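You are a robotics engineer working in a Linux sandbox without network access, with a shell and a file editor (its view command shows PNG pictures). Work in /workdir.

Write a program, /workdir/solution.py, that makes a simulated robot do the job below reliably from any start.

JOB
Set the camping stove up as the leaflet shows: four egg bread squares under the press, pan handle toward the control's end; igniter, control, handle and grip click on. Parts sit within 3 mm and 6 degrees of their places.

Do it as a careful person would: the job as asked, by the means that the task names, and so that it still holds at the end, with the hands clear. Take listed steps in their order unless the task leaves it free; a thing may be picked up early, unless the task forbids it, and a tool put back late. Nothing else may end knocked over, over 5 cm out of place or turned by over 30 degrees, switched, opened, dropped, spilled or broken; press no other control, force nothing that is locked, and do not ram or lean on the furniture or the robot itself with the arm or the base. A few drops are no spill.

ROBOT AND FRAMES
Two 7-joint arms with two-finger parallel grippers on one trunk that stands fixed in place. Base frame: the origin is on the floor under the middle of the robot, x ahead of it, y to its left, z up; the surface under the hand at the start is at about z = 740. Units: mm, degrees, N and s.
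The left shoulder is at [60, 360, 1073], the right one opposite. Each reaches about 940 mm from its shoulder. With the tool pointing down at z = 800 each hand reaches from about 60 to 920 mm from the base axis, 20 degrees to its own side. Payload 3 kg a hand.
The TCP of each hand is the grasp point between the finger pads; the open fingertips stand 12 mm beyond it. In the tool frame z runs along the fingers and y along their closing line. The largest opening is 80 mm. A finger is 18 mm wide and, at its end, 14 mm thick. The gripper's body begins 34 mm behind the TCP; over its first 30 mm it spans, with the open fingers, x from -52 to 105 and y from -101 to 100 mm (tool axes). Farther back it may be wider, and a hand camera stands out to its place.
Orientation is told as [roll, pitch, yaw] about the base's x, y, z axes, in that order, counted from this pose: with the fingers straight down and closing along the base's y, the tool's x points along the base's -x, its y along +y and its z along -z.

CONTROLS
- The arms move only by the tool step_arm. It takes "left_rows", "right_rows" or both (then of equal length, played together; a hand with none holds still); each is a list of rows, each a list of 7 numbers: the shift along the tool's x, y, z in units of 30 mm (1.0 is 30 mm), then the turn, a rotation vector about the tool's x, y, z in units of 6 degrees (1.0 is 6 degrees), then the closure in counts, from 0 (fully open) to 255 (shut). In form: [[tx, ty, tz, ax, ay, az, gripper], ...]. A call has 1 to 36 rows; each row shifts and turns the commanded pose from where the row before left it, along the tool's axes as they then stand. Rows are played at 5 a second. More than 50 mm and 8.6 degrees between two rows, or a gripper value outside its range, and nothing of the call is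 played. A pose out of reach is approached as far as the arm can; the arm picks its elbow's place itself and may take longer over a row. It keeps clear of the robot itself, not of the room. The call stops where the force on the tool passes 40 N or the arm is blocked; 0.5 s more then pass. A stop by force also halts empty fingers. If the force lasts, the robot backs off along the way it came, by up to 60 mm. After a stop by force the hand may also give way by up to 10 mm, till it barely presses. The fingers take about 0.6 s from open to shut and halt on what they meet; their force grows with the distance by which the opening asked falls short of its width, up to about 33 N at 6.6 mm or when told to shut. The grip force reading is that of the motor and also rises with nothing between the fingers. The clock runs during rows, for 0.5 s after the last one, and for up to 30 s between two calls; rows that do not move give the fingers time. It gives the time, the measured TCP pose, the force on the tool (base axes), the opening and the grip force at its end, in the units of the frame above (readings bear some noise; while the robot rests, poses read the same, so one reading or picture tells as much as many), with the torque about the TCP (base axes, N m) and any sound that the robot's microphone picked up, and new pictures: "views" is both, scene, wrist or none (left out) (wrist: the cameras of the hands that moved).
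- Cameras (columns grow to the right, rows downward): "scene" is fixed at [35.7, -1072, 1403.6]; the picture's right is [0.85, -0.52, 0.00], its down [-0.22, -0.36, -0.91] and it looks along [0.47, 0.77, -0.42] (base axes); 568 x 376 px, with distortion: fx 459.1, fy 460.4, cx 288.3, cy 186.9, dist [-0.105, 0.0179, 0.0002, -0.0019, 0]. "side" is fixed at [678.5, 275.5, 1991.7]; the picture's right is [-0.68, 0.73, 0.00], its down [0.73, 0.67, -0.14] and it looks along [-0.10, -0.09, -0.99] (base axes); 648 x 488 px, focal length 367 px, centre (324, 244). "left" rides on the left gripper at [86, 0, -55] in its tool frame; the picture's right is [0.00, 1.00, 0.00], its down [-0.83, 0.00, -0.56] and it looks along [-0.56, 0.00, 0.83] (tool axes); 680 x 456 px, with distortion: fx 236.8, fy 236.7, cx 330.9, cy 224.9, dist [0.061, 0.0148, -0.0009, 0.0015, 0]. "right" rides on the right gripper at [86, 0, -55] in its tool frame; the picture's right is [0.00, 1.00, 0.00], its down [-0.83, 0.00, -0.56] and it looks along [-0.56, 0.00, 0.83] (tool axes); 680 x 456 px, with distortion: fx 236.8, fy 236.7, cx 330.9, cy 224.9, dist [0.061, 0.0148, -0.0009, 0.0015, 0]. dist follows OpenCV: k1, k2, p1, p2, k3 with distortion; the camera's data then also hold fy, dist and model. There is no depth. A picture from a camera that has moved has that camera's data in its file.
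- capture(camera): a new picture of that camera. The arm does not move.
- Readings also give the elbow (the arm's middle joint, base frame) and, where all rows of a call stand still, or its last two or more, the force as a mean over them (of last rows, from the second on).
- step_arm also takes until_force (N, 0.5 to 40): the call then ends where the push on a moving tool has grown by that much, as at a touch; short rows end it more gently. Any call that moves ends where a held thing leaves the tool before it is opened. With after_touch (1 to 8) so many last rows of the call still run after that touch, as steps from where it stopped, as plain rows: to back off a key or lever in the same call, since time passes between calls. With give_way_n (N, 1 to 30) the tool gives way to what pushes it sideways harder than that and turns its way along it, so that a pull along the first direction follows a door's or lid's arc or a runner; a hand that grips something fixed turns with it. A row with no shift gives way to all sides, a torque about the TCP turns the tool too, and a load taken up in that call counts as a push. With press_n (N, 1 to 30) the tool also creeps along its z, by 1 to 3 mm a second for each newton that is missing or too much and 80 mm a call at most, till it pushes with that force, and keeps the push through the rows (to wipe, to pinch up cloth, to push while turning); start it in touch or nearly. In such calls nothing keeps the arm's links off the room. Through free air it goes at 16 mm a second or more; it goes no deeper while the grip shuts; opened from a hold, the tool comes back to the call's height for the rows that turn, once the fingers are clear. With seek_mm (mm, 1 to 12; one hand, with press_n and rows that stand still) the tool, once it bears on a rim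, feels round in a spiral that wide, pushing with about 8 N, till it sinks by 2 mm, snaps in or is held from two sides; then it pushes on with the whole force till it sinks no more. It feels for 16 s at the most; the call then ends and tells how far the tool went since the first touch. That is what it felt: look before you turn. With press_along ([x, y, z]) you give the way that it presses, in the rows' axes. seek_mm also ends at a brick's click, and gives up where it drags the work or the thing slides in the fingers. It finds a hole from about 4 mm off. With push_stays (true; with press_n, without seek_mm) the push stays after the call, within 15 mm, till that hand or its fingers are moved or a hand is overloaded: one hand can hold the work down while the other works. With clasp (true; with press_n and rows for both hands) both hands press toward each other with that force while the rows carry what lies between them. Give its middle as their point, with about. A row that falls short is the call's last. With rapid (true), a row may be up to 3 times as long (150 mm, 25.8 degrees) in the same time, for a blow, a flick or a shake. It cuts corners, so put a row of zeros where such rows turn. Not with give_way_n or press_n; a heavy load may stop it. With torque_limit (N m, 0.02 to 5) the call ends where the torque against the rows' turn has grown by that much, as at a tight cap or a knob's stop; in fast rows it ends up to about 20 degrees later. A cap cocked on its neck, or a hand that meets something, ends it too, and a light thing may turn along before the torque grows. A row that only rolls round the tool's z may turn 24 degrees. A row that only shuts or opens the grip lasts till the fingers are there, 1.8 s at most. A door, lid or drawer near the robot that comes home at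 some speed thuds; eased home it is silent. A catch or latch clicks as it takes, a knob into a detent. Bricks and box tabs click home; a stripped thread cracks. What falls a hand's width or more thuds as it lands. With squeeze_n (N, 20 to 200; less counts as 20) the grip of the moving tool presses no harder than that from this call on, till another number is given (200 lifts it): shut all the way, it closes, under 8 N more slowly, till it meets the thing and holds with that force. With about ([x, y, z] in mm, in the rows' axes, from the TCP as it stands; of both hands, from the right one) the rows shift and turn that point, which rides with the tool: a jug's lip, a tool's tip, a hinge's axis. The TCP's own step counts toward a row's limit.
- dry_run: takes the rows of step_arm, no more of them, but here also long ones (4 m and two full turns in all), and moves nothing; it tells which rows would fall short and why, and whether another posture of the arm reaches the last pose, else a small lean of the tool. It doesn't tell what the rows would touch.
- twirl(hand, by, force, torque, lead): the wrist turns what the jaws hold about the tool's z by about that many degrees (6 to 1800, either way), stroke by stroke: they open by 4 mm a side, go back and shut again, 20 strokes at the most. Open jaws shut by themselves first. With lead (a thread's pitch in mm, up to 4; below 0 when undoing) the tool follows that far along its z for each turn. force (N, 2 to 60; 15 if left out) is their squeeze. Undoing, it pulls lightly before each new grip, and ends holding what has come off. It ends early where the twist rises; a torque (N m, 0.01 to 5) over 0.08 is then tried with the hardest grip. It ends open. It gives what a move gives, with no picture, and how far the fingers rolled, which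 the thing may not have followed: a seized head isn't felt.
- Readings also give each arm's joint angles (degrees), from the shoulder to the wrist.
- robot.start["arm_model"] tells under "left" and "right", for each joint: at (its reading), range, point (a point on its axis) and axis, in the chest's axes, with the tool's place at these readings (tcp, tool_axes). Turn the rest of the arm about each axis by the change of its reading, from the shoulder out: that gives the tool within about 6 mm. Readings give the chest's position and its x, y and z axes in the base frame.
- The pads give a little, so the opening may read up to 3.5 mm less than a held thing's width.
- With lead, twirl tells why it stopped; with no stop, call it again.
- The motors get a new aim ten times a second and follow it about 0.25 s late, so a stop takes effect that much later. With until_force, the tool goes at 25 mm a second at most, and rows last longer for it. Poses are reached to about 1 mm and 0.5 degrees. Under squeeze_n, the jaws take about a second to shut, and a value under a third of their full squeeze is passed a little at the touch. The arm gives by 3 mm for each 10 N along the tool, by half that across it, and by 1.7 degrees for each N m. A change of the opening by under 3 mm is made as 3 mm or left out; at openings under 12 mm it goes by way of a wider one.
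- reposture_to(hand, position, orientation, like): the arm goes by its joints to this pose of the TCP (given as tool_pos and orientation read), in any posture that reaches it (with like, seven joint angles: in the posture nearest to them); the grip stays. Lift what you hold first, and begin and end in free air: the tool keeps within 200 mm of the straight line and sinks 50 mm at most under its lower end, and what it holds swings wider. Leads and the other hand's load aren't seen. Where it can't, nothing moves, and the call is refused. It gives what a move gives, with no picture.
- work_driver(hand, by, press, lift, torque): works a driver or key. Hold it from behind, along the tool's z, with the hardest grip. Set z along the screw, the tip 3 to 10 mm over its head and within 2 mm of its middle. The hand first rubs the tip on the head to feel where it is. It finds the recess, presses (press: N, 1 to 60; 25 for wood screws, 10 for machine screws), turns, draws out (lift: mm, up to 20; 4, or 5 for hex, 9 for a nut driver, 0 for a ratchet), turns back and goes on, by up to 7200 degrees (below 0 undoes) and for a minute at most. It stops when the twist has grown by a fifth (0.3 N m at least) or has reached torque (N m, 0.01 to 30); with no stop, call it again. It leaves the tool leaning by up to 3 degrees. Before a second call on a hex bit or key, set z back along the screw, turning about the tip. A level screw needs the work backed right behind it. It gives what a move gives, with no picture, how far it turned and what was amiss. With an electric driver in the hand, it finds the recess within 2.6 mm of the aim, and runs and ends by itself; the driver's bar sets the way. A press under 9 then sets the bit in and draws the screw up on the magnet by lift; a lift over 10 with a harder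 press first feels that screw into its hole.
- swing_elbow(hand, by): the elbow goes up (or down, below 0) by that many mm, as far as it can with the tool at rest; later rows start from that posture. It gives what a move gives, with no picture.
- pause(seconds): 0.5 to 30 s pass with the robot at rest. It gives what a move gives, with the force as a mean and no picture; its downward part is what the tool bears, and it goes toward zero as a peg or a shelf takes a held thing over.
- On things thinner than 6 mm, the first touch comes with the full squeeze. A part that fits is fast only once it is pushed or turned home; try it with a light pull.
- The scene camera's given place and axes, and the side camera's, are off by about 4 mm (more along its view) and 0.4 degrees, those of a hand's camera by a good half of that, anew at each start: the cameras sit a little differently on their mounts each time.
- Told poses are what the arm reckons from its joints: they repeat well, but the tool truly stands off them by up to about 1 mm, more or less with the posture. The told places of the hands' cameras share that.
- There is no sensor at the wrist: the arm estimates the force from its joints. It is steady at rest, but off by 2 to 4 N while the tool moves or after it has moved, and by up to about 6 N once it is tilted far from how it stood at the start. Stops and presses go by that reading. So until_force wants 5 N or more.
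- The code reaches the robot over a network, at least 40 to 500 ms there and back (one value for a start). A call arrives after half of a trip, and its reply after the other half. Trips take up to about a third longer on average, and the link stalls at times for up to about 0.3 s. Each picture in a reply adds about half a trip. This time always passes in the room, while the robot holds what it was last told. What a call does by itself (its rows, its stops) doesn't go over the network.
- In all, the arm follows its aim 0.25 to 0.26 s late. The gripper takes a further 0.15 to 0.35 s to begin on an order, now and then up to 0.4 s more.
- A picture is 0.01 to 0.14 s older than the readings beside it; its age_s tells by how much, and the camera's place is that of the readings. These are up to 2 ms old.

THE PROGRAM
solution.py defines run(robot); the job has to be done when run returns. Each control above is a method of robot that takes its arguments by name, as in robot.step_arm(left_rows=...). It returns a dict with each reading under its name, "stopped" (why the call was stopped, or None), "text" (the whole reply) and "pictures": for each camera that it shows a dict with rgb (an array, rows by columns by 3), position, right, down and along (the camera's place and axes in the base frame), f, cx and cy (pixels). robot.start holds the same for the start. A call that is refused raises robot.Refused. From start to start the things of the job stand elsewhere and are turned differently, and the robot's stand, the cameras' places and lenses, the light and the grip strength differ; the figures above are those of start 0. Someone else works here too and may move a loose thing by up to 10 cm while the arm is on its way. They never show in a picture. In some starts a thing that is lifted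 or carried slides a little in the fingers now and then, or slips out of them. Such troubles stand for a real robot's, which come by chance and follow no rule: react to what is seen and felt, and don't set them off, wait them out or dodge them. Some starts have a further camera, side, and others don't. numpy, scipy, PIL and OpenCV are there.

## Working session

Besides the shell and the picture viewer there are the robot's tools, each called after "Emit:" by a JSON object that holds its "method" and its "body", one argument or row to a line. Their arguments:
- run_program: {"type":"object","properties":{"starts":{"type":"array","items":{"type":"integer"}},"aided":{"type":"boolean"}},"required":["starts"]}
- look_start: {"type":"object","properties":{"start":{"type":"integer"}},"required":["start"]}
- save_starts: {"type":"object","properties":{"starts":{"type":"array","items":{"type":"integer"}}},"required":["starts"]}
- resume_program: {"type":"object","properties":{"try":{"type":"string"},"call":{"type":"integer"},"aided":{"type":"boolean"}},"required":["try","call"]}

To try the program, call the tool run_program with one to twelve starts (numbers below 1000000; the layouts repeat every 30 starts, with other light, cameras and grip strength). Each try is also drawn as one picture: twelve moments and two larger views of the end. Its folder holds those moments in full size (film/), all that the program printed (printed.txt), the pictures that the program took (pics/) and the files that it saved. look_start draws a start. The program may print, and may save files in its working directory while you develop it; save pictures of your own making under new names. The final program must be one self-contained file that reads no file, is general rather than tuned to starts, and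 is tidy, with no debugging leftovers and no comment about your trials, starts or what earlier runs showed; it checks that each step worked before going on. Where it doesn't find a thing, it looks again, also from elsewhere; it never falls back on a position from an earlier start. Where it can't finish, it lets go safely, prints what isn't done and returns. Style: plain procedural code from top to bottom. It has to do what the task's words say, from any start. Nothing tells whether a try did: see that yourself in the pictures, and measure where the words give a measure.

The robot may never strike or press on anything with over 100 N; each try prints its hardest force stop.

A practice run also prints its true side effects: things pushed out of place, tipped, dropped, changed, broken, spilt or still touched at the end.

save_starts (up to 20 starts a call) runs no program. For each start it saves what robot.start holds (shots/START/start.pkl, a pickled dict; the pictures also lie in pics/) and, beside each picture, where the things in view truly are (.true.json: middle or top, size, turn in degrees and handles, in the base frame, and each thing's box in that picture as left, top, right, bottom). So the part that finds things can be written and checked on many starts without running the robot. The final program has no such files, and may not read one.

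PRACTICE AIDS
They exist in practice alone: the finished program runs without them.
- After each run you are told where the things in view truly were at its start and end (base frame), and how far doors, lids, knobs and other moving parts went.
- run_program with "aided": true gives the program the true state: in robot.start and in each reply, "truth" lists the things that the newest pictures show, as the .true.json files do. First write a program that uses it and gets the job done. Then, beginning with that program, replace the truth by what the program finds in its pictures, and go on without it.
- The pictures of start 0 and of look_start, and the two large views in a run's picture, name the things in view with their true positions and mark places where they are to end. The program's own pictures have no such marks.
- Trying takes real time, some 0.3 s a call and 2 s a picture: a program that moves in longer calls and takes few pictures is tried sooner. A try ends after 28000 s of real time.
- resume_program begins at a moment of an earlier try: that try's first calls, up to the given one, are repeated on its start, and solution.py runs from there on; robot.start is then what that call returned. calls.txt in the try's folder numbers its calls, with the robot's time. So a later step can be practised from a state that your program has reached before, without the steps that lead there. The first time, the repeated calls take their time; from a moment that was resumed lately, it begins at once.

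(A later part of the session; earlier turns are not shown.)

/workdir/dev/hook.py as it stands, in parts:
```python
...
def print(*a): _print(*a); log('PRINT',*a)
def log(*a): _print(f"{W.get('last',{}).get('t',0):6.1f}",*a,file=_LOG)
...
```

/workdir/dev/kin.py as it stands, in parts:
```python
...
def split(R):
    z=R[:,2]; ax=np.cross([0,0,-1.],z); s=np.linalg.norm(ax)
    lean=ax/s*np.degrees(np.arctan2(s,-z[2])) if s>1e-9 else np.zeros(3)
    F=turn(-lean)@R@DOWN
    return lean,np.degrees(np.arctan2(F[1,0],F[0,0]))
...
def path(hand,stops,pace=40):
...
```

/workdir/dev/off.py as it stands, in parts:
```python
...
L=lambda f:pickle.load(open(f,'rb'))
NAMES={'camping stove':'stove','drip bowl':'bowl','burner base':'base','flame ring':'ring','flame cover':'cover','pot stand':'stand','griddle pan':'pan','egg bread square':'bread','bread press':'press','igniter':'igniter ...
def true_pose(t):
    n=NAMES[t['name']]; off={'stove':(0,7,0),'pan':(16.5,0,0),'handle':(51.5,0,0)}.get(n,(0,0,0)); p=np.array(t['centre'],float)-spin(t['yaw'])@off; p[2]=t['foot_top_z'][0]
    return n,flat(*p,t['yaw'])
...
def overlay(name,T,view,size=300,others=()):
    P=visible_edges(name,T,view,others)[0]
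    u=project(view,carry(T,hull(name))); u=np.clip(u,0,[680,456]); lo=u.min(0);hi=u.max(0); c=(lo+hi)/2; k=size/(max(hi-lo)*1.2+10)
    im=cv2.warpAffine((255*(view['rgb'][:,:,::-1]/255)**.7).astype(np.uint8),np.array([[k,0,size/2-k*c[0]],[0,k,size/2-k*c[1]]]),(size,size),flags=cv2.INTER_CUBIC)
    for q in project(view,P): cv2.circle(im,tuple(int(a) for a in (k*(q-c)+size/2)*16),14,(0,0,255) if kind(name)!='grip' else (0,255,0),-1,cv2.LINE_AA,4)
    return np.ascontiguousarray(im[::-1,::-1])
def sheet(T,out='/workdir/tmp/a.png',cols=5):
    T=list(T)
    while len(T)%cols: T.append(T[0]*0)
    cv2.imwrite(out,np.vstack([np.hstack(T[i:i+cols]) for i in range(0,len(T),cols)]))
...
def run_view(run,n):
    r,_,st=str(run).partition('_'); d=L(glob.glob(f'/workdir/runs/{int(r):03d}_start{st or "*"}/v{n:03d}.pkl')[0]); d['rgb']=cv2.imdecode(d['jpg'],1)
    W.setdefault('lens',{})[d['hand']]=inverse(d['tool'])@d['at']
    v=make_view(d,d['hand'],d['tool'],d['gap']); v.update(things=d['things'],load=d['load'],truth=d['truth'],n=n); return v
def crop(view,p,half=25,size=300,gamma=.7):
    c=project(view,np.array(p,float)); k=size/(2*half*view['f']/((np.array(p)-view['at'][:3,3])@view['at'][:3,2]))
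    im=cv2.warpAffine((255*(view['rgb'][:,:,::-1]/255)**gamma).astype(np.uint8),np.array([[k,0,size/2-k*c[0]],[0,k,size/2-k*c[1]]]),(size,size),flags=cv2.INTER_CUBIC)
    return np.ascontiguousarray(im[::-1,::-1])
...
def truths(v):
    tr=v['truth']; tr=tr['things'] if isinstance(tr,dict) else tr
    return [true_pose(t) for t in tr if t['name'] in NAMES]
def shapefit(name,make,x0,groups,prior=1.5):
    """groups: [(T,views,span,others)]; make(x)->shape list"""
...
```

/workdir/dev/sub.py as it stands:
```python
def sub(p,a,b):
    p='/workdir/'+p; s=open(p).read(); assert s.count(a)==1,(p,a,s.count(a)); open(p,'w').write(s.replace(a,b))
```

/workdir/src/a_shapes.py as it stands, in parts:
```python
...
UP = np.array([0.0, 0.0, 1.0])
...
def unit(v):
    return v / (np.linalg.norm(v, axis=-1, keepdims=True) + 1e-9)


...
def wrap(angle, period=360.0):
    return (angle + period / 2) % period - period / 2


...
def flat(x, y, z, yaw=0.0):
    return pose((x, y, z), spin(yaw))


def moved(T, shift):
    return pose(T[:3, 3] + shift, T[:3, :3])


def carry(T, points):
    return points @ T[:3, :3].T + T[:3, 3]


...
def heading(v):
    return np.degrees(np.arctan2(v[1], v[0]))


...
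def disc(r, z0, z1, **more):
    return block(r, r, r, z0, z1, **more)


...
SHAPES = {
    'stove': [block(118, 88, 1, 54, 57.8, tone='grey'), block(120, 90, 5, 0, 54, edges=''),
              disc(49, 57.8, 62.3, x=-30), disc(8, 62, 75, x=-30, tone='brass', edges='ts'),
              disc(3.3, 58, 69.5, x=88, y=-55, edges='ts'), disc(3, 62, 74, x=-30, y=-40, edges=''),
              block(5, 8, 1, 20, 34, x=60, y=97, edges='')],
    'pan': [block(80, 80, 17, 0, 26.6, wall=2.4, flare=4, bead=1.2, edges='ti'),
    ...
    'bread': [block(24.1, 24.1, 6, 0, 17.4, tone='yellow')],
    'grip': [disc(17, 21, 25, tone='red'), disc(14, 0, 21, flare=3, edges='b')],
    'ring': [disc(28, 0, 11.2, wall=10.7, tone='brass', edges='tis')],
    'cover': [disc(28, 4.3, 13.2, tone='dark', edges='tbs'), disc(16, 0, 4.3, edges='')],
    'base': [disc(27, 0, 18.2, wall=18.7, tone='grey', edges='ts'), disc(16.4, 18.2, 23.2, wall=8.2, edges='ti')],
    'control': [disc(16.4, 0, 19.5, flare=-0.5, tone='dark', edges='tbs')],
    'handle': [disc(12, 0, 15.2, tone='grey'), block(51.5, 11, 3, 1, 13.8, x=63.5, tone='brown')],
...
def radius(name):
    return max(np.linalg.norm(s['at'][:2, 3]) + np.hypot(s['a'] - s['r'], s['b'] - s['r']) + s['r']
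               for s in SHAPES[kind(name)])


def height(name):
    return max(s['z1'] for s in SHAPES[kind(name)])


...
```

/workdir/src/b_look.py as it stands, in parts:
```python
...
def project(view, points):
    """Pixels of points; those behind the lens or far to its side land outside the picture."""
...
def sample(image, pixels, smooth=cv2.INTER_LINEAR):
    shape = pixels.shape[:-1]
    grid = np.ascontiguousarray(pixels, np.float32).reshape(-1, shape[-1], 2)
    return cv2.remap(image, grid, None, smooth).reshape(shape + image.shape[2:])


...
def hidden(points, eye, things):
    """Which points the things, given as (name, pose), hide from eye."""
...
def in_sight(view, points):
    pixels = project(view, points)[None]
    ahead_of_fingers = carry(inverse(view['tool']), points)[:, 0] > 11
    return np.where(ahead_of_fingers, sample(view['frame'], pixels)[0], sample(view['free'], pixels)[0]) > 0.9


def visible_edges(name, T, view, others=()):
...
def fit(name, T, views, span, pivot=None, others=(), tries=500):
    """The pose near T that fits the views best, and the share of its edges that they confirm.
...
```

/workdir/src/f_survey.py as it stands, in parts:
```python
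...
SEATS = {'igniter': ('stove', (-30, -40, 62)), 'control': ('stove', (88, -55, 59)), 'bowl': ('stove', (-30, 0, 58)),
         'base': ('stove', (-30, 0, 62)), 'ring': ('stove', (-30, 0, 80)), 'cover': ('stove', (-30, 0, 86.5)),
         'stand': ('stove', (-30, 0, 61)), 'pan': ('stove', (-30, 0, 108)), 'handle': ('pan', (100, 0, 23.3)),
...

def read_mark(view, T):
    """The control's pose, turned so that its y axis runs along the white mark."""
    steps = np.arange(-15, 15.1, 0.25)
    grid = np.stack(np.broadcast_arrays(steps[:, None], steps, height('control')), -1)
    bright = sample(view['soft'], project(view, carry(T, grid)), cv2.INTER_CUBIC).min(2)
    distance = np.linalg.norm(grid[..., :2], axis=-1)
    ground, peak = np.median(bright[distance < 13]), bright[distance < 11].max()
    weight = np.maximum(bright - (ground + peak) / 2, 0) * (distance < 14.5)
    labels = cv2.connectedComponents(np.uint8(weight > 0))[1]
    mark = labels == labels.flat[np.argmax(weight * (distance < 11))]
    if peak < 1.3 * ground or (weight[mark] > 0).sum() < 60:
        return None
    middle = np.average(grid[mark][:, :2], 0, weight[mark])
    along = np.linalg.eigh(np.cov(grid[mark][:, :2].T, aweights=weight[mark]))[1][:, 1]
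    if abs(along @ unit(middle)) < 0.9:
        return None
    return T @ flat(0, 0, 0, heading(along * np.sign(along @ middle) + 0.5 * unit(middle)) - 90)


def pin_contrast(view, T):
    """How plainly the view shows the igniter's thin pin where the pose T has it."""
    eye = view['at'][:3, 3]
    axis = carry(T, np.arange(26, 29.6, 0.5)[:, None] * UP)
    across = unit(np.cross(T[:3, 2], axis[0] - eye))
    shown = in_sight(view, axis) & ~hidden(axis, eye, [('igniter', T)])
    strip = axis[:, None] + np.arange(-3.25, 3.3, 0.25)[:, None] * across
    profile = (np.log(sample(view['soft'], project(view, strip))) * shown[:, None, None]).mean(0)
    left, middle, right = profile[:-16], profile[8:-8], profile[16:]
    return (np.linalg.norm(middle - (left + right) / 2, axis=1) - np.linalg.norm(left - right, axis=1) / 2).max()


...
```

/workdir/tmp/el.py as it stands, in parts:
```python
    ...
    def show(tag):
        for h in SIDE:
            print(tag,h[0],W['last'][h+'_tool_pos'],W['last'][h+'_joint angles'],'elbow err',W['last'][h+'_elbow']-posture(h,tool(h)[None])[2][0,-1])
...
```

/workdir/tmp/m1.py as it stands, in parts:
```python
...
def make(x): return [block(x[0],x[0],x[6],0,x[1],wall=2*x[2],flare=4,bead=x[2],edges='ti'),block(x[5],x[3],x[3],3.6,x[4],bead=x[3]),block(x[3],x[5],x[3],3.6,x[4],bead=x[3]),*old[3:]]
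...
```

```bash
cd /workdir; cat > tmp/c1.py <<'E'
exec(open('/workdir/dev/off.py').read())
S=[]
for run,n in (('23_6',24),('23_6',25),('23_6',26),('23_9',16),('23_9',17),('23_9',18)):
    v=run_view(run,n)
    T=v['tool']@v['load']['held'] if v['load'] and v['load']['name']=='control' else v['things']['control']
    t=[x for x in truths(v) if x[0]=='control']; st=[x for x in truths(v) if x[0]=='stove']
    print(run,n,T[:3,3],heading(T[:3,0]),[(x[1][:3,3],heading(x[1][:3,0])) for x in t+st], 'read',(lambda M: M is not None and heading(M[:3,0]))(read_mark(v,T)))
    S.append(crop(v,T[:3,3]+15*UP,28,330))
sheet(S,cols=3)
E
python3 tmp/c1.py
```

```text
23_6 24 [ 543.14 -140.9   740.  ] -56.22808971436027 [(array([ 544., -141.,  740.]), np.float64(-59.00000000000001)), (array([630.  , 116.76, 740.  ]), np.float64(-88.0))] read -62.50236790045732
23_6 25 [579.89  26.89 849.  ] -87.30874228061042 [(array([579.,  26., 849.]), np.float64(-85.0)), (array([630.  , 116.76, 740.  ]), np.float64(-88.0))] read -90.5837920944262
23_6 26 [579.66  27.56 799.  ] -87.52064925448384 [(array([579.,  27., 799.]), np.float64(-84.0)), (array([630.  , 116.76, 740.  ]), np.float64(-88.0))] read False
23_9 16 [ 400.94 -108.59  740.  ] 1.7620749905076283 [(array([ 401., -108.,  740.]), np.float64(0.0)), (array([637.,  17., 740.]), np.float64(-89.99999999999999))] read -0.9529898316529853
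23_9 17 [581.17 -69.8  849.6 ] -89.80875308024476 [(array([580., -71., 849.]), np.float64(-87.0)), (array([637.,  17., 740.]), np.float64(-89.99999999999999))] read -89.34297319041708
23_9 18 [583.07 -69.72 799.  ] -90.1068230425853 [(array([582., -71., 799.]), np.float64(-83.0)), (array([637.,  17., 740.]), np.float64(-89.99999999999999))] read False
```

View /workdir/tmp/a.png

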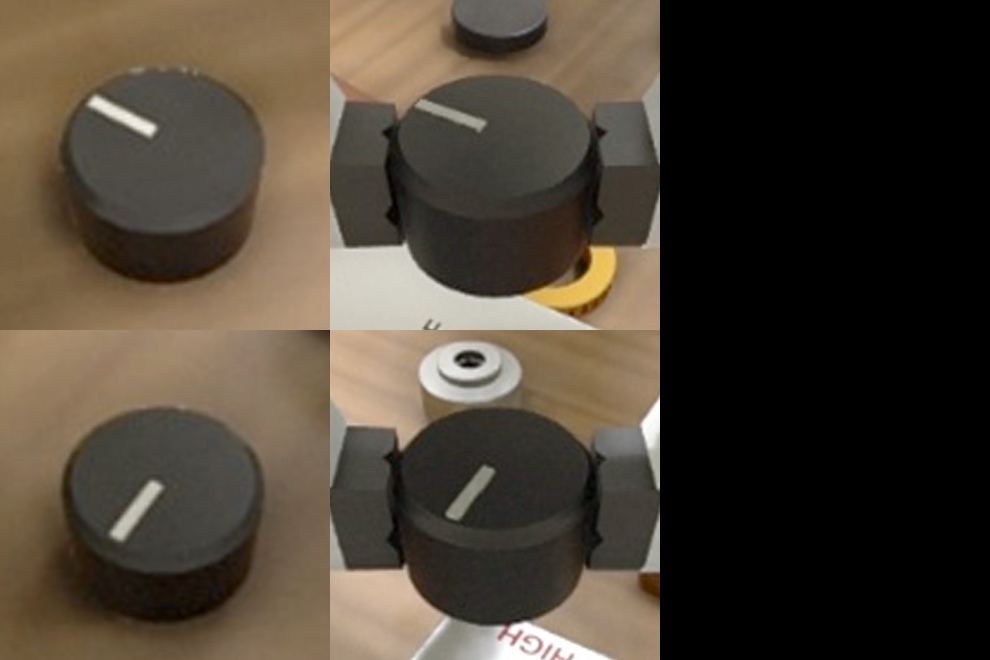

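```bash
cd /workdir; cat > tmp/c2.py <<'E'
exec(open('/workdir/dev/off.py').read())
import os
# nearest views of a part over all logged runs
def near_views(name,maxd=200,runs=None):
    out=[]
    for d in sorted(glob.glob('/workdir/runs/0*_start*')):
        r=os.path.basename(d); rid=int(r[:3]); st=r.split('start')[1]
        if rid<17 or (runs and rid not in runs): continue
        for f in sorted(glob.glob(d+'/v*.pkl')):
            p=L(f)
            if not p.get('truth'): continue
            tr=p['truth']; tr=tr['things'] if isinstance(tr,dict) else tr
            for t in tr:
                if NAMES.get(t['name'])==name:
                    T=true_pose(t)[1]; dist=np.linalg.norm(T[:3,3]-p['at'][:3,3]); ang=unit(T[:3,3]-p['at'][:3,3])@p['at'][:3,2]
                    if dist<maxd and ang>0.6: out.append((f'{rid}_{st}',int(f[-7:-4]),T,dist,t['tilt']))
    return out
if __name__=='__main__':
    S=[]
    for name in sys.argv[1:]:
        nv=near_views(name,230); print(name,[(a,b,round(d),T[2,3]) for a,b,T,d,_ in nv])
        nv=sorted(nv,key=lambda x:x[3]); 
        for a,b,T,d,_ in [nv[int(k)] for k in np.linspace(0,len(nv)-1,4)]:
            S.append(crop(run_view(a,b),T[:3,3]+height(name)/2*UP,radius(name)*1.4,260,.6))
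    sheet(S,cols=4)
E
python3 tmp/c2.py cover grip control
```

```text
cover [('17_6', 8, 159, np.float64(740.0)), ('20_6', 8, 158, np.float64(740.0)), ('21_6', 8, 159, np.float64(740.0)), ('21_6', 20, 179, np.float64(740.0)), ('21_6', 28, 186, np.float64(740.0)), ('21_6', 40, 149, np.float64(740.0)), ('21_6', 41, 111, np.float64(876.0)), ('21_6', 42, 150, np.float64(826.0)), ('21_6', 44, 130, np.float64(826.0)), ('21_6', 45, 129, np.float64(826.0)), ('21_6', 47, 196, np.float64(826.0)), ('21_6', 48, 194, np.float64(826.0)), ('23_6', 8, 156, np.float64(740.0)), ('23_6', 16, 149, np.float64(740.0)), ('23_6', 26, 179, np.float64(740.0)), ('23_6', 41, 152, np.float64(740.0)), ('23_6', 42, 112, np.float64(875.0)), ('23_6', 43, 155, np.float64(826.0)), ('23_6', 45, 131, np.float64(826.0)), ('23_6', 46, 130, np.float64(826.0)), ('23_6', 48, 198, np.float64(826.0)), ('23_6', 56, 200, np.float64(826.0)), ('23_6', 57, 201, np.float64(826.0)), ('23_6', 58, 200, np.float64(826.0)), ('23_6', 60, 171, np.float64(826.0)), ('23_6', 61, 177, np.float64(826.0)), ('23_6', 62, 166, np.float64(826.0)), ('23_6', 63, 202, np.float64(826.0)), ('23_6', 64, 202, np.float64(826.0)), ('23_6', 65, 202, np.float64(826.0)), ('23_6', 66, 195, np.float64(826.0)), ('23_6', 67, 197, np.float64(826.0)), ('23_6', 68, 196, np.float64(826.0)), ('23_6', 69, 179, np.float64(826.0)), ('23_6', 79, 194, np.float64(826.0)), ('23_6', 88, 164, np.float64(826.0)), ('23_6', 89, 176, np.float64(826.0)), ('23_9', 30, 145, np.float64(740.0)), ('23_9', 31, 109, np.float64(876.0)), ('23_9', 32, 147, np.float64(826.0))]
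grip [('21_6', 29, 151, np.float64(740.0)), ('21_6', 30, 153, np.float64(740.0)), ('21_6', 49, 199, np.float64(740.0)), ('21_6', 58, 199, np.float64(740.0)), ('23_6', 17, 177, np.float64(740.0)), ('23_6', 18, 177, np.float64(740.0)), ('23_6', 19, 217, np.float64(740.0)), ('23_6', 30, 159, np.float64(740.0)), ('23_6', 31, 160, np.float64(740.0)), ('23_6', 51, 199, np.float64(740.0)), ('23_6', 55, 165, np.float64(740.0)), ('23_9', 14, 197, np.float64(740.0)), ('23_9', 18, 153, np.float64(740.0)), ('23_9', 19, 115, np.float64(789.0)), ('23_9', 20, 155, np.float64(740.0))]
control [('21_6', 17, 152, np.float64(740.0)), ('21_6', 18, 113, np.float64(849.0)), ('21_6', 19, 147, np.float64(799.0)), ('21_6', 32, 128, np.float64(799.0)), ('21_6', 33, 130, np.float64(799.0)), ('21_6', 34, 225, np.float64(799.0)), ('21_6', 35, 189, np.float64(799.0)), ('21_6', 36, 188, np.float64(799.0)), ('21_6', 37, 92, np.float64(799.0)), ('21_6', 38, 221, np.float64(799.0)), ('21_6', 39, 221, np.float64(799.0)), ('21_6', 41, 219, np.float64(799.0)), ('21_6', 42, 220, np.float64(799.0)), ('21_6', 44, 210, np.float64(799.0)), ('21_6', 45, 208, np.float64(799.0)), ('21_6', 50, 202, np.float64(799.0)), ('21_6', 59, 202, np.float64(799.0)), ('21_6', 60, 202, np.float64(799.0)), ('21_6', 61, 193, np.float64(799.0)), ('23_6', 17, 227, np.float64(740.0)), ('23_6', 18, 226, np.float64(740.0)), ('23_6', 19, 213, np.float64(740.0)), ('23_6', 24, 153, np.float64(740.0)), ('23_6', 25, 114, np.float64(849.0)), ('23_6', 30, 222, np.float64(799.0)), ('23_6', 31, 222, np.float64(799.0)), ('23_6', 33, 131, np.float64(799.0)), ('23_6', 34, 129, np.float64(799.0)), ('23_6', 35, 225, np.float64(799.0)), ('23_6', 36, 203, np.float64(799.0)), ('23_6', 37, 205, np.float64(799.0)), ('23_6', 38, 93, np.float64(799.0)), ('23_6',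 39, 220, np.float64(799.0)), ('23_6', 40, 218, np.float64(799.0)), ('23_6', 42, 215, np.float64(799.0)), ('23_6', 43, 216, np.float64(799.0)), ('23_6', 45, 211, np.float64(799.0)), ('23_6', 46, 210, np.float64(799.0)), ('23_6', 52, 203, np.float64(799.0)), ('23_6', 53, 203, np.float64(799.0)), ('23_6', 55, 218, np.float64(799.0)), ('23_6', 69, 212, np.float64(799.0)), ('23_9', 16, 153, np.float64(740.0)), ('23_9', 17, 115, np.float64(849.0)), ('23_9', 22, 135, np.float64(799.0)), ('23_9', 23, 135, np.float64(799.0)), ('23_9', 25, 175, np.float64(799.0)), ('23_9', 26, 175, np.float64(799.0)), ('23_9', 28, 189, np.float64(799.0)), ('23_9', 29, 188, np.float64(799.0)), ('23_9', 31, 229, np.float64(799.0))]
```

View /workdir/tmp/a.png

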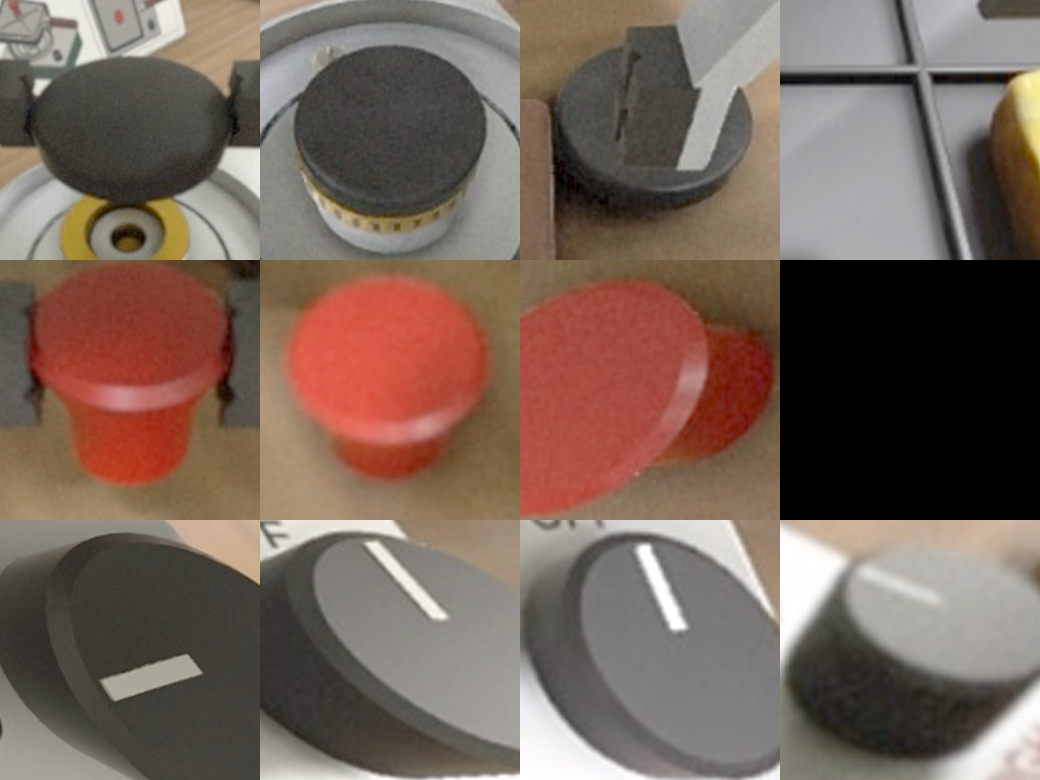

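```bash
cd /workdir; cat > tmp/c3.py <<'E'
__name__='x'
exec(open('/workdir/tmp/c2.py').read())
def groups(name,maxd,skip=lambda a,b:False):
    G=[]
    for a,b,T,d,tl in near_views(name,maxd):
        if tl>1 or skip(a,b): continue
        v=run_view(a,b); oth=[x for x in truths(v) if x[0]!=name and x[0]!='igniter' and np.linalg.norm(x[1][:3,3]-T[:3,3])<260]
        if len(visible_edges(name,T,v,oth)[0])>30: G.append((T,[v],(.7,.7,.4,.01,.01,.01),oth,(a,b)))
    return G
S=[]
def go(name,make,x0,maxd,skip=lambda a,b:False):
    SHAPES[name]=make(np.array(x0,float)); G=groups(name,maxd,skip); print(len(G))
    for _ in range(2): x0,st=shapefit(name,make,x0,[g[:4] for g in G],prior=1)
    print(np.abs(st).mean(0),st.mean(0))
    G2=sorted(zip(G,st),key=lambda g:np.linalg.norm(g[0][0][:3,3]-g[0][1][0]['at'][:3,3]))
    for k in np.linspace(0,len(G)-1,4):
        g,s=G2[int(k)]; S.append(overlay(name,moved(g[0],s[:3]),g[1][0],260,g[3]))
go('control',lambda x:[disc(x[0],0,x[1],tone='dark',edges='tbs'),disc(x[2],x[1],x[3],flare=x[2]-x[0])],[16.6,18,14.8,20],200)
go('cover',lambda x:[disc(x[0],x[4],x[1],tone='dark',edges='tbs'),disc(x[2],x[1],x[3],flare=x[2]-x[0]),disc(16,0,x[4],edges='')],[28,12,26.5,14,5],165)
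go('grip',lambda x:[disc(x[0],x[1]-3,x[1],tone='red'),disc(x[2],x[1],x[3],flare=x[2]-x[0]),disc(x[4],0,x[1]-3,edges='bs',flare=x[4]-x[5])],[17,22.5,15.5,25,11,11],200)
sheet(S,cols=4)
E
python3 tmp/c3.py
```

```text
22
control [16.97 17.58 15.06 19.74] +- [0.02 0.07 0.02 0.07] inl 0.77
control [16.97 17.57 15.06 19.74] +- [0.02 0.07 0.02 0.07] inl 0.77
[0.37 0.41 0.31 0.   0.   0.  ] [-0.03 -0.21  0.09 -0.   -0.    0.  ]
19
cover [27.92 12.51 27.24 13.86  5.39] +- [0.05 0.22 0.05 0.2  0.23] inl 0.59
cover [27.69 13.42 27.65 13.49  5.28] +- [0.05 0.21 0.05 0.21 0.23] inl 0.66
[0.34 0.26 0.41 0.   0.   0.  ] [-0.16  0.17  0.   -0.    0.   -0.  ]
12
grip [17.08 23.78 15.13 26.   11.14 11.82] +- [0.03 0.13 0.04 0.12 0.41 0.08] inl 0.69
grip [17.09 23.84 15.11 26.01 11.23 11.84] +- [0.03 0.13 0.03 0.12 0.41 0.08] inl 0.71
[0.31 0.33 0.11 0.   0.   0.  ] [-0.05 -0.16  0.05 -0.   -0.    0.  ]
```

View /workdir/tmp/a.png

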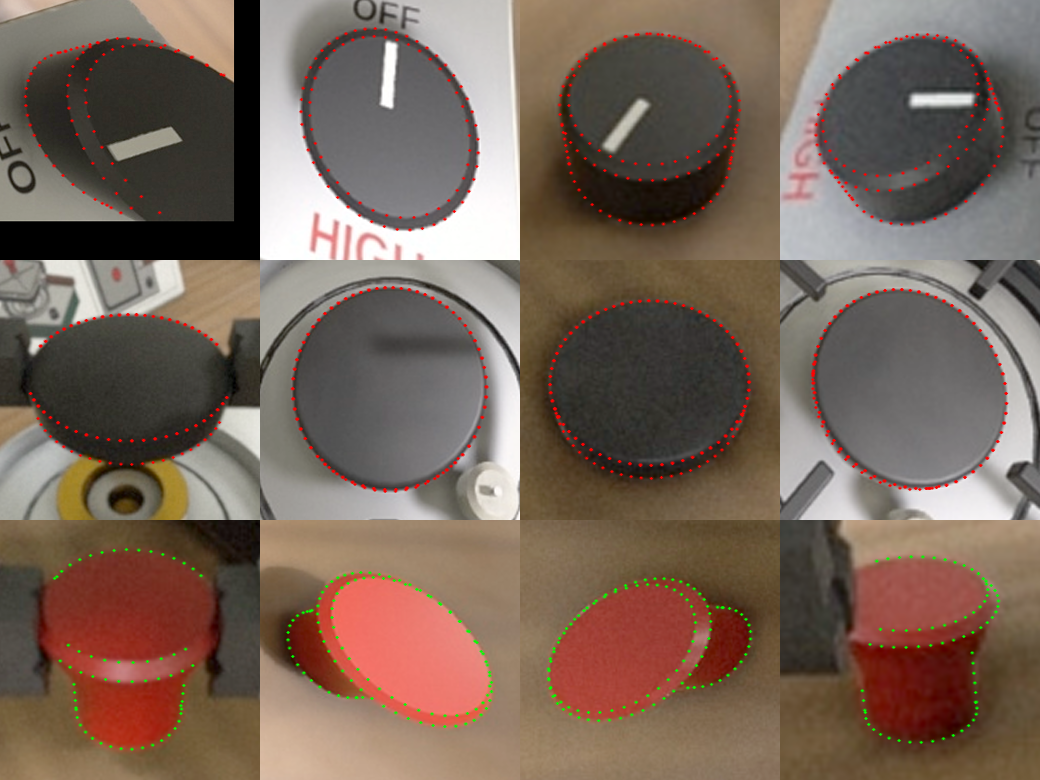

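```bash
cd /workdir; cat > tmp/c4.py <<'E'
s=open('/workdir/tmp/c3.py').read(); exec(s[:s.index("go('control'")])
go('cover',lambda x:[disc(x[0],x[2],x[1],tone='dark',bead=1.6,edges='tbs'),disc(16,0,x[2],edges='')],[28,14,5],165)
for a,b in (('23_9',32),('21_6',42),('23_6',43),('23_6',41),('23_9',30),('21_6',40)):
    v=run_view(a,b); tr=truths(v); T=[t for n,t in tr if n=='cover'][0]; oth=[x for x in v['things'].items() if x[0]!='cover']
    F,s=fit('cover',v['things']['cover'],[v],(6,6,0,0,0,0),others=oth); print(a,b,(F-T)[:3,3],round(s,2))
    if len(S)<8: S.append(overlay('cover',F,v,260,oth))
sheet(S,cols=4)
E
python3 tmp/c4.py
```

```text
19
cover [27.91 14.05  5.39] +- [0.06 0.21 0.25] inl 0.73
cover [27.89 14.09  5.41] +- [0.06 0.21 0.25] inl 0.73
[0.34 0.26 0.18 0.   0.   0.  ] [-0.08  0.06  0.   -0.    0.   -0.  ]
23_9 32 [-1.13  0.63  0.5 ] 0.65
21_6 42 [-0.69 -0.26  0.5 ] 0.61
23_6 43 [ 0.85 -0.13  0.5 ] 0.72
23_6 41 [-0.67  0.17  0.  ] 0.38
23_9 30 [-0.3 -0.   0. ] 0.5
21_6 40 [-0.57  0.21  0.  ] 0.44
```

View /workdir/tmp/a.png

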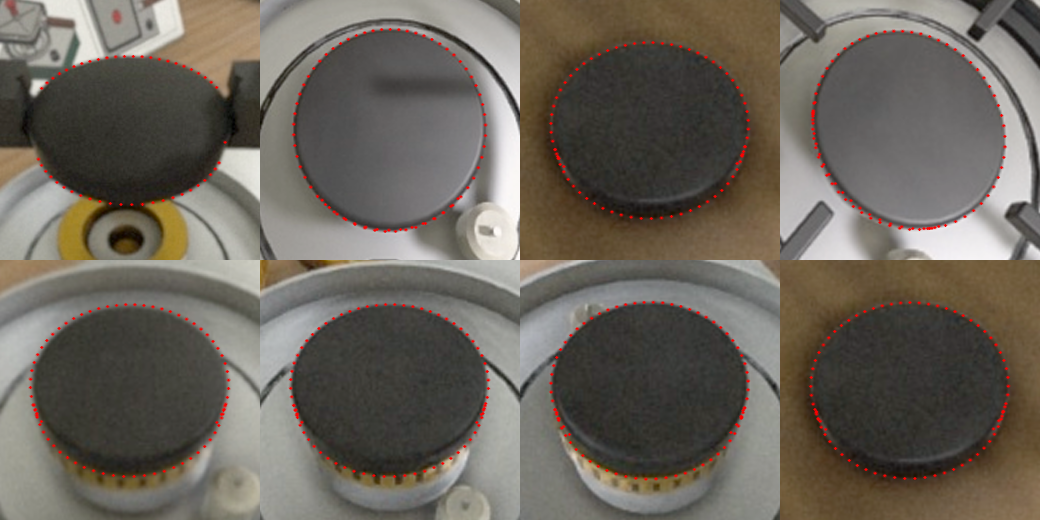

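```bash
cd /workdir; cat > tmp/e.py <<'E'
exec(open('dev/sub.py').read())
sub('src/a_shapes.py',"""    'grip': [disc(17, 21, 25, tone='red'), disc(14, 0, 21, flare=3, edges='b')],""",
"""    'grip': [disc(17, 20.5, 24, tone='red'), disc(15.1, 24, 26, flare=-1.9), disc(11.7, 0, 20.5, edges='bs')],""")
sub('src/a_shapes.py',"""[disc(28, 4.3, 13.2, tone='dark', edges='tbs'), disc(16, 0, 4.3, edges='')]""","""[disc(27.9, 5.3, 14, bead=1.6, tone='dark', edges='tbs'), disc(16, 0, 5.3, edges='')]""")
sub('src/a_shapes.py',"""[disc(16.4, 0, 19.5, flare=-0.5, tone='dark', edges='tbs')]""","""[disc(17, 0, 17.8, tone='dark', edges='tbs'), disc(15, 17.8, 20, flare=-2)]""")
sub('src/f_survey.py',"(-30, 0, 86.5)","(-30, 0, 86)")
s=open('src/f_survey.py').read()
a=s.index('def read_mark'); b=s.index('def pin_contrast')
s=s[:a]+'''def read_mark(view, T):
    """The control's pose, turned so that its y axis runs along the white mark; None if that doesn't show."""
    across, along = np.arange(-3.5, 3.6, 0.25), np.arange(5, 11.6, 0.5)
    strip = np.stack(np.broadcast_arrays(across, along[:, None], height('control')), -1)
    turned = [T @ flat(0, 0, 0, yaw) for yaw in range(0, 360, 5)]
    lines = [sample(view['soft'], project(view, carry(M, strip[:, 14:15]))).min(2).mean() for M in turned]
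    T, ground = turned[np.argmax(lines)], np.median(lines)
    for _ in range(3):
        bright = sample(view['soft'], project(view, carry(T, strip)), cv2.INTER_CUBIC).min(2)
        peak = bright.max(1, keepdims=True)
        if peak.min() < 1.25 * ground or not in_sight(view, carry(T, strip[:, 14])).all():
            return None
        weight = np.maximum(bright - (0.7 * ground + 0.3 * peak), 0)
        slope, shift = np.polyfit(along, weight @ across / weight.sum(1), 1)
        T = T @ flat(0, 0, 0, -np.degrees(np.arctan(slope)))
    return T if abs(shift) < 2.5 and abs(slope) < 0.02 else None


'''+s[b:]
s=s.replace("np.log(sample(view['soft'], project(view, strip)))","np.log(sample(view['soft'], project(view, strip)) + 1)")
open('src/f_survey.py','w').write(s)
E
python3 tmp/e.py
cat > tmp/c5.py <<'E'
__name__='x'
exec(open('/workdir/tmp/c2.py').read())
rng=np.random.default_rng(0)
for a,b,T,d,tl in sorted(near_views('control',400),key=lambda x:x[3])[:110]:
    v=run_view(a,b); oth=[x for x in truths(v) if x[0]!='control' and x[0]!='igniter']
    if hidden(carry(T,np.array([[0,8,21.]])),v['at'][:3,3],oth).any(): continue
    r=[read_mark(v,moved(T,rng.normal(size=3)*[.8,.8,.3])@flat(0,0,0,rng.uniform(0,360))) for _ in range(3)]
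    print(f"{a}/{b} d{d:.0f}",[M is not None and round(float(wrap(heading(M[:3,0])-heading(T[:3,0]))),1) for M in r],end='; ')
E
python3 tmp/c5.py
```

```text
21_6/37 d92 [-0.3, -0.3, -0.3]; 23_6/38 d93 [0.4, 0.5, 0.5]; 21_6/18 d113 [-0.1, -0.7, -0.5]; 23_6/25 d114 [-1.4, -1.4, -1.1]; 23_9/17 d115 [0.8, -0.1, 0.3]; 21_6/32 d128 [-0.6, -0.3, -0.3]; 23_6/34 d129 [0.0, 0.1, -0.1]; 21_6/33 d130 [-0.7, -0.7, -0.7]; 23_6/33 d131 [1.0, 1.1, 1.3]; 23_9/22 d135 [-0.3, -0.2, -0.0]; 23_9/23 d135 [0.2, 0.1, 0.2]; 21_6/19 d147 [-0.1, 0.0, -0.1]; 21_6/17 d152 [0.0, 0.0, 0.0]; 23_6/24 d153 [0.7, 0.8, 0.8]; 23_9/16 d153 [0.4, 0.3, 0.5]; 23_9/26 d175 [0.0, 0.1, -0.0]; 23_9/25 d175 [-0.1, 0.2, 0.1]; 23_9/29 d188 [-0.2, -0.3, -0.3]; 21_6/36 d188 [0.1, 0.1, 0.1]; 21_6/35 d189 [0.6, False, 0.3]; 23_9/28 d189 [0.2, 0.0, 0.3]; 21_6/61 d193 [-0.9, -1.1, -1.1]; 21_6/50 d202 [-0.7, -0.5, -0.6]; 21_6/59 d202 [-1.4, -1.4, -1.2]; 21_6/60 d202 [-0.5, -0.1, -0.4]; 23_6/52 d203 [False, 0.3, -0.4]; 23_6/53 d203 [-0.6, False, -0.3]; 23_6/36 d203 [0.8, 0.6, 0.6]; 23_6/37 d205 [0.3, 0.5, 0.4]; 21_6/45 d208 [-0.5, False, -0.1]; 23_6/46 d210 [0.1, 0.0, 0.4]; 23_6/69 d212 [-0.4, -0.2, -0.4]; 23_6/19 d213 [False, False, False]; 23_6/42 d215 [0.4, 0.3, False]; 23_6/43 d216 [0.5, 0.5, 0.5]; 23_6/40 d218 [0.5, 0.5, 0.2]; 23_6/55 d218 [False, False, False]; 21_6/41 d219 [-0.3, -0.3, -0.2]; 23_6/39 d220 [0.8, 0.3, 0.1]; 21_6/42 d220 [0.3, 0.1, 0.2]; 21_6/39 d221 [False, False, -0.4]; 21_6/38 d221 [-1.6, -1.5, -1.1]; 23_6/31 d222 [False, False, False]; 23_6/30 d222 [False, False, False]; 21_6/34 d225 [False, False, False]; 23_6/35 d225 [False, False, False]; 23_6/18 d226 [False, False, False]; 23_6/17 d227 [False, False, False]; 23_9/31 d229 [-1.0, -1.9, -0.8]; 23_9/32 d231 [0.5, 0.2, 0.5]; 23_6/88 d238 [-0.1, -0.1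, 0.1]; 23_6/60 d243 [False, False, False]; 23_9/9 d246 [False, False, False]; 23_9/10 d246 [False, False, False]; 23_6/56 d249 [False, False, False]; 23_6/89 d250 [-0.2, -0.1, -0.1]; 23_6/61 d250 [False, False, False]; 23_6/57 d251 [False, False, False]; 23_9/11 d251 [False, False, False]; 23_6/58 d253 [False, False, False]; 23_6/66 d271 [False, False, False]; 23_6/68 d274 [False, False, False]; 23_6/67 d275 [False, False, False]; 21_6/53 d286 [-0.1, False, -0.2]; 21_6/65 d286 [False, -0.7, -0.4]; 23_6/82 d287 [-0.3, -0.4, -0.5]; 23_6/72 d288 [-0.2, -0.3, -0.2]; 21_6/23 d288 [0.0, -0.2, -0.0]; 23_6/79 d293 [0.5, -0.8, 0.4]; 21_6/48 d304 [False, 88.3, False]; 23_6/49 d307 [1.6, 0.4, 0.4]; 23_6/50 d308 [0.7, 0.4, -0.2]; 23_6/22 d308 [0.1, 0.4, 0.3]; 23_6/87 d310 [False, False, False]; 23_6/54 d310 [0.4, 0.4, 0.1]; 23_6/83 d314 [0.2, -0.0, 0.1]; 23_6/73 d314 [-0.6, -0.9, -0.0]; 21_6/24 d314 [2.5, 2.3, 2.7]; 21_6/66 d314 [-0.0, -0.4, 1.2]; 21_6/54 d315 [1.6, 2.0, 2.1]; 23_9/24 d317 [False, False, False]; 23_9/35 d323 [-0.7, -0.8, -0.7]; 23_9/42 d323 [-0.5, -0.4, -0.5]; 23_9/49 d325 [0.4, -0.3, -0.1]; 23_9/50 d349 [0.1, 0.1, -0.0]; 23_9/43 d349 [0.6, 0.5, 0.6]; 23_9/36 d351 [0.6, 0.6, 0.6]; 22_6/18 d361 [False, False, False]; 23_9/37 d365 [3.7, 0.7, -0.2]; 23_9/44 d365 [-0.4, -0.0, 0.2]; 23_9/51 d365 [-0.3, -0.0, -0.2]; 22_6/17 d367 [False, False, False]; 22_6/19 d367 [False, False, False]; 21_6/16 d373 [-2.8, 0.4, -0.9]; 23_6/23 d375 [False, False, 1.3]; 21_6/15 d376 [-1.6, -1.1, False]; 17_6/55 d378 [False, False, False]; 17_6/41 d379 [False, False, False]; 17_6/62 d379 [False, False, False]; 17_6/76 d379 [False, False, False]; 17_6/48 d379 [False, False, False]; 17_6/6 d379 [False, False, False]; 23_6/6 d379 [False, False, False]; 
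```

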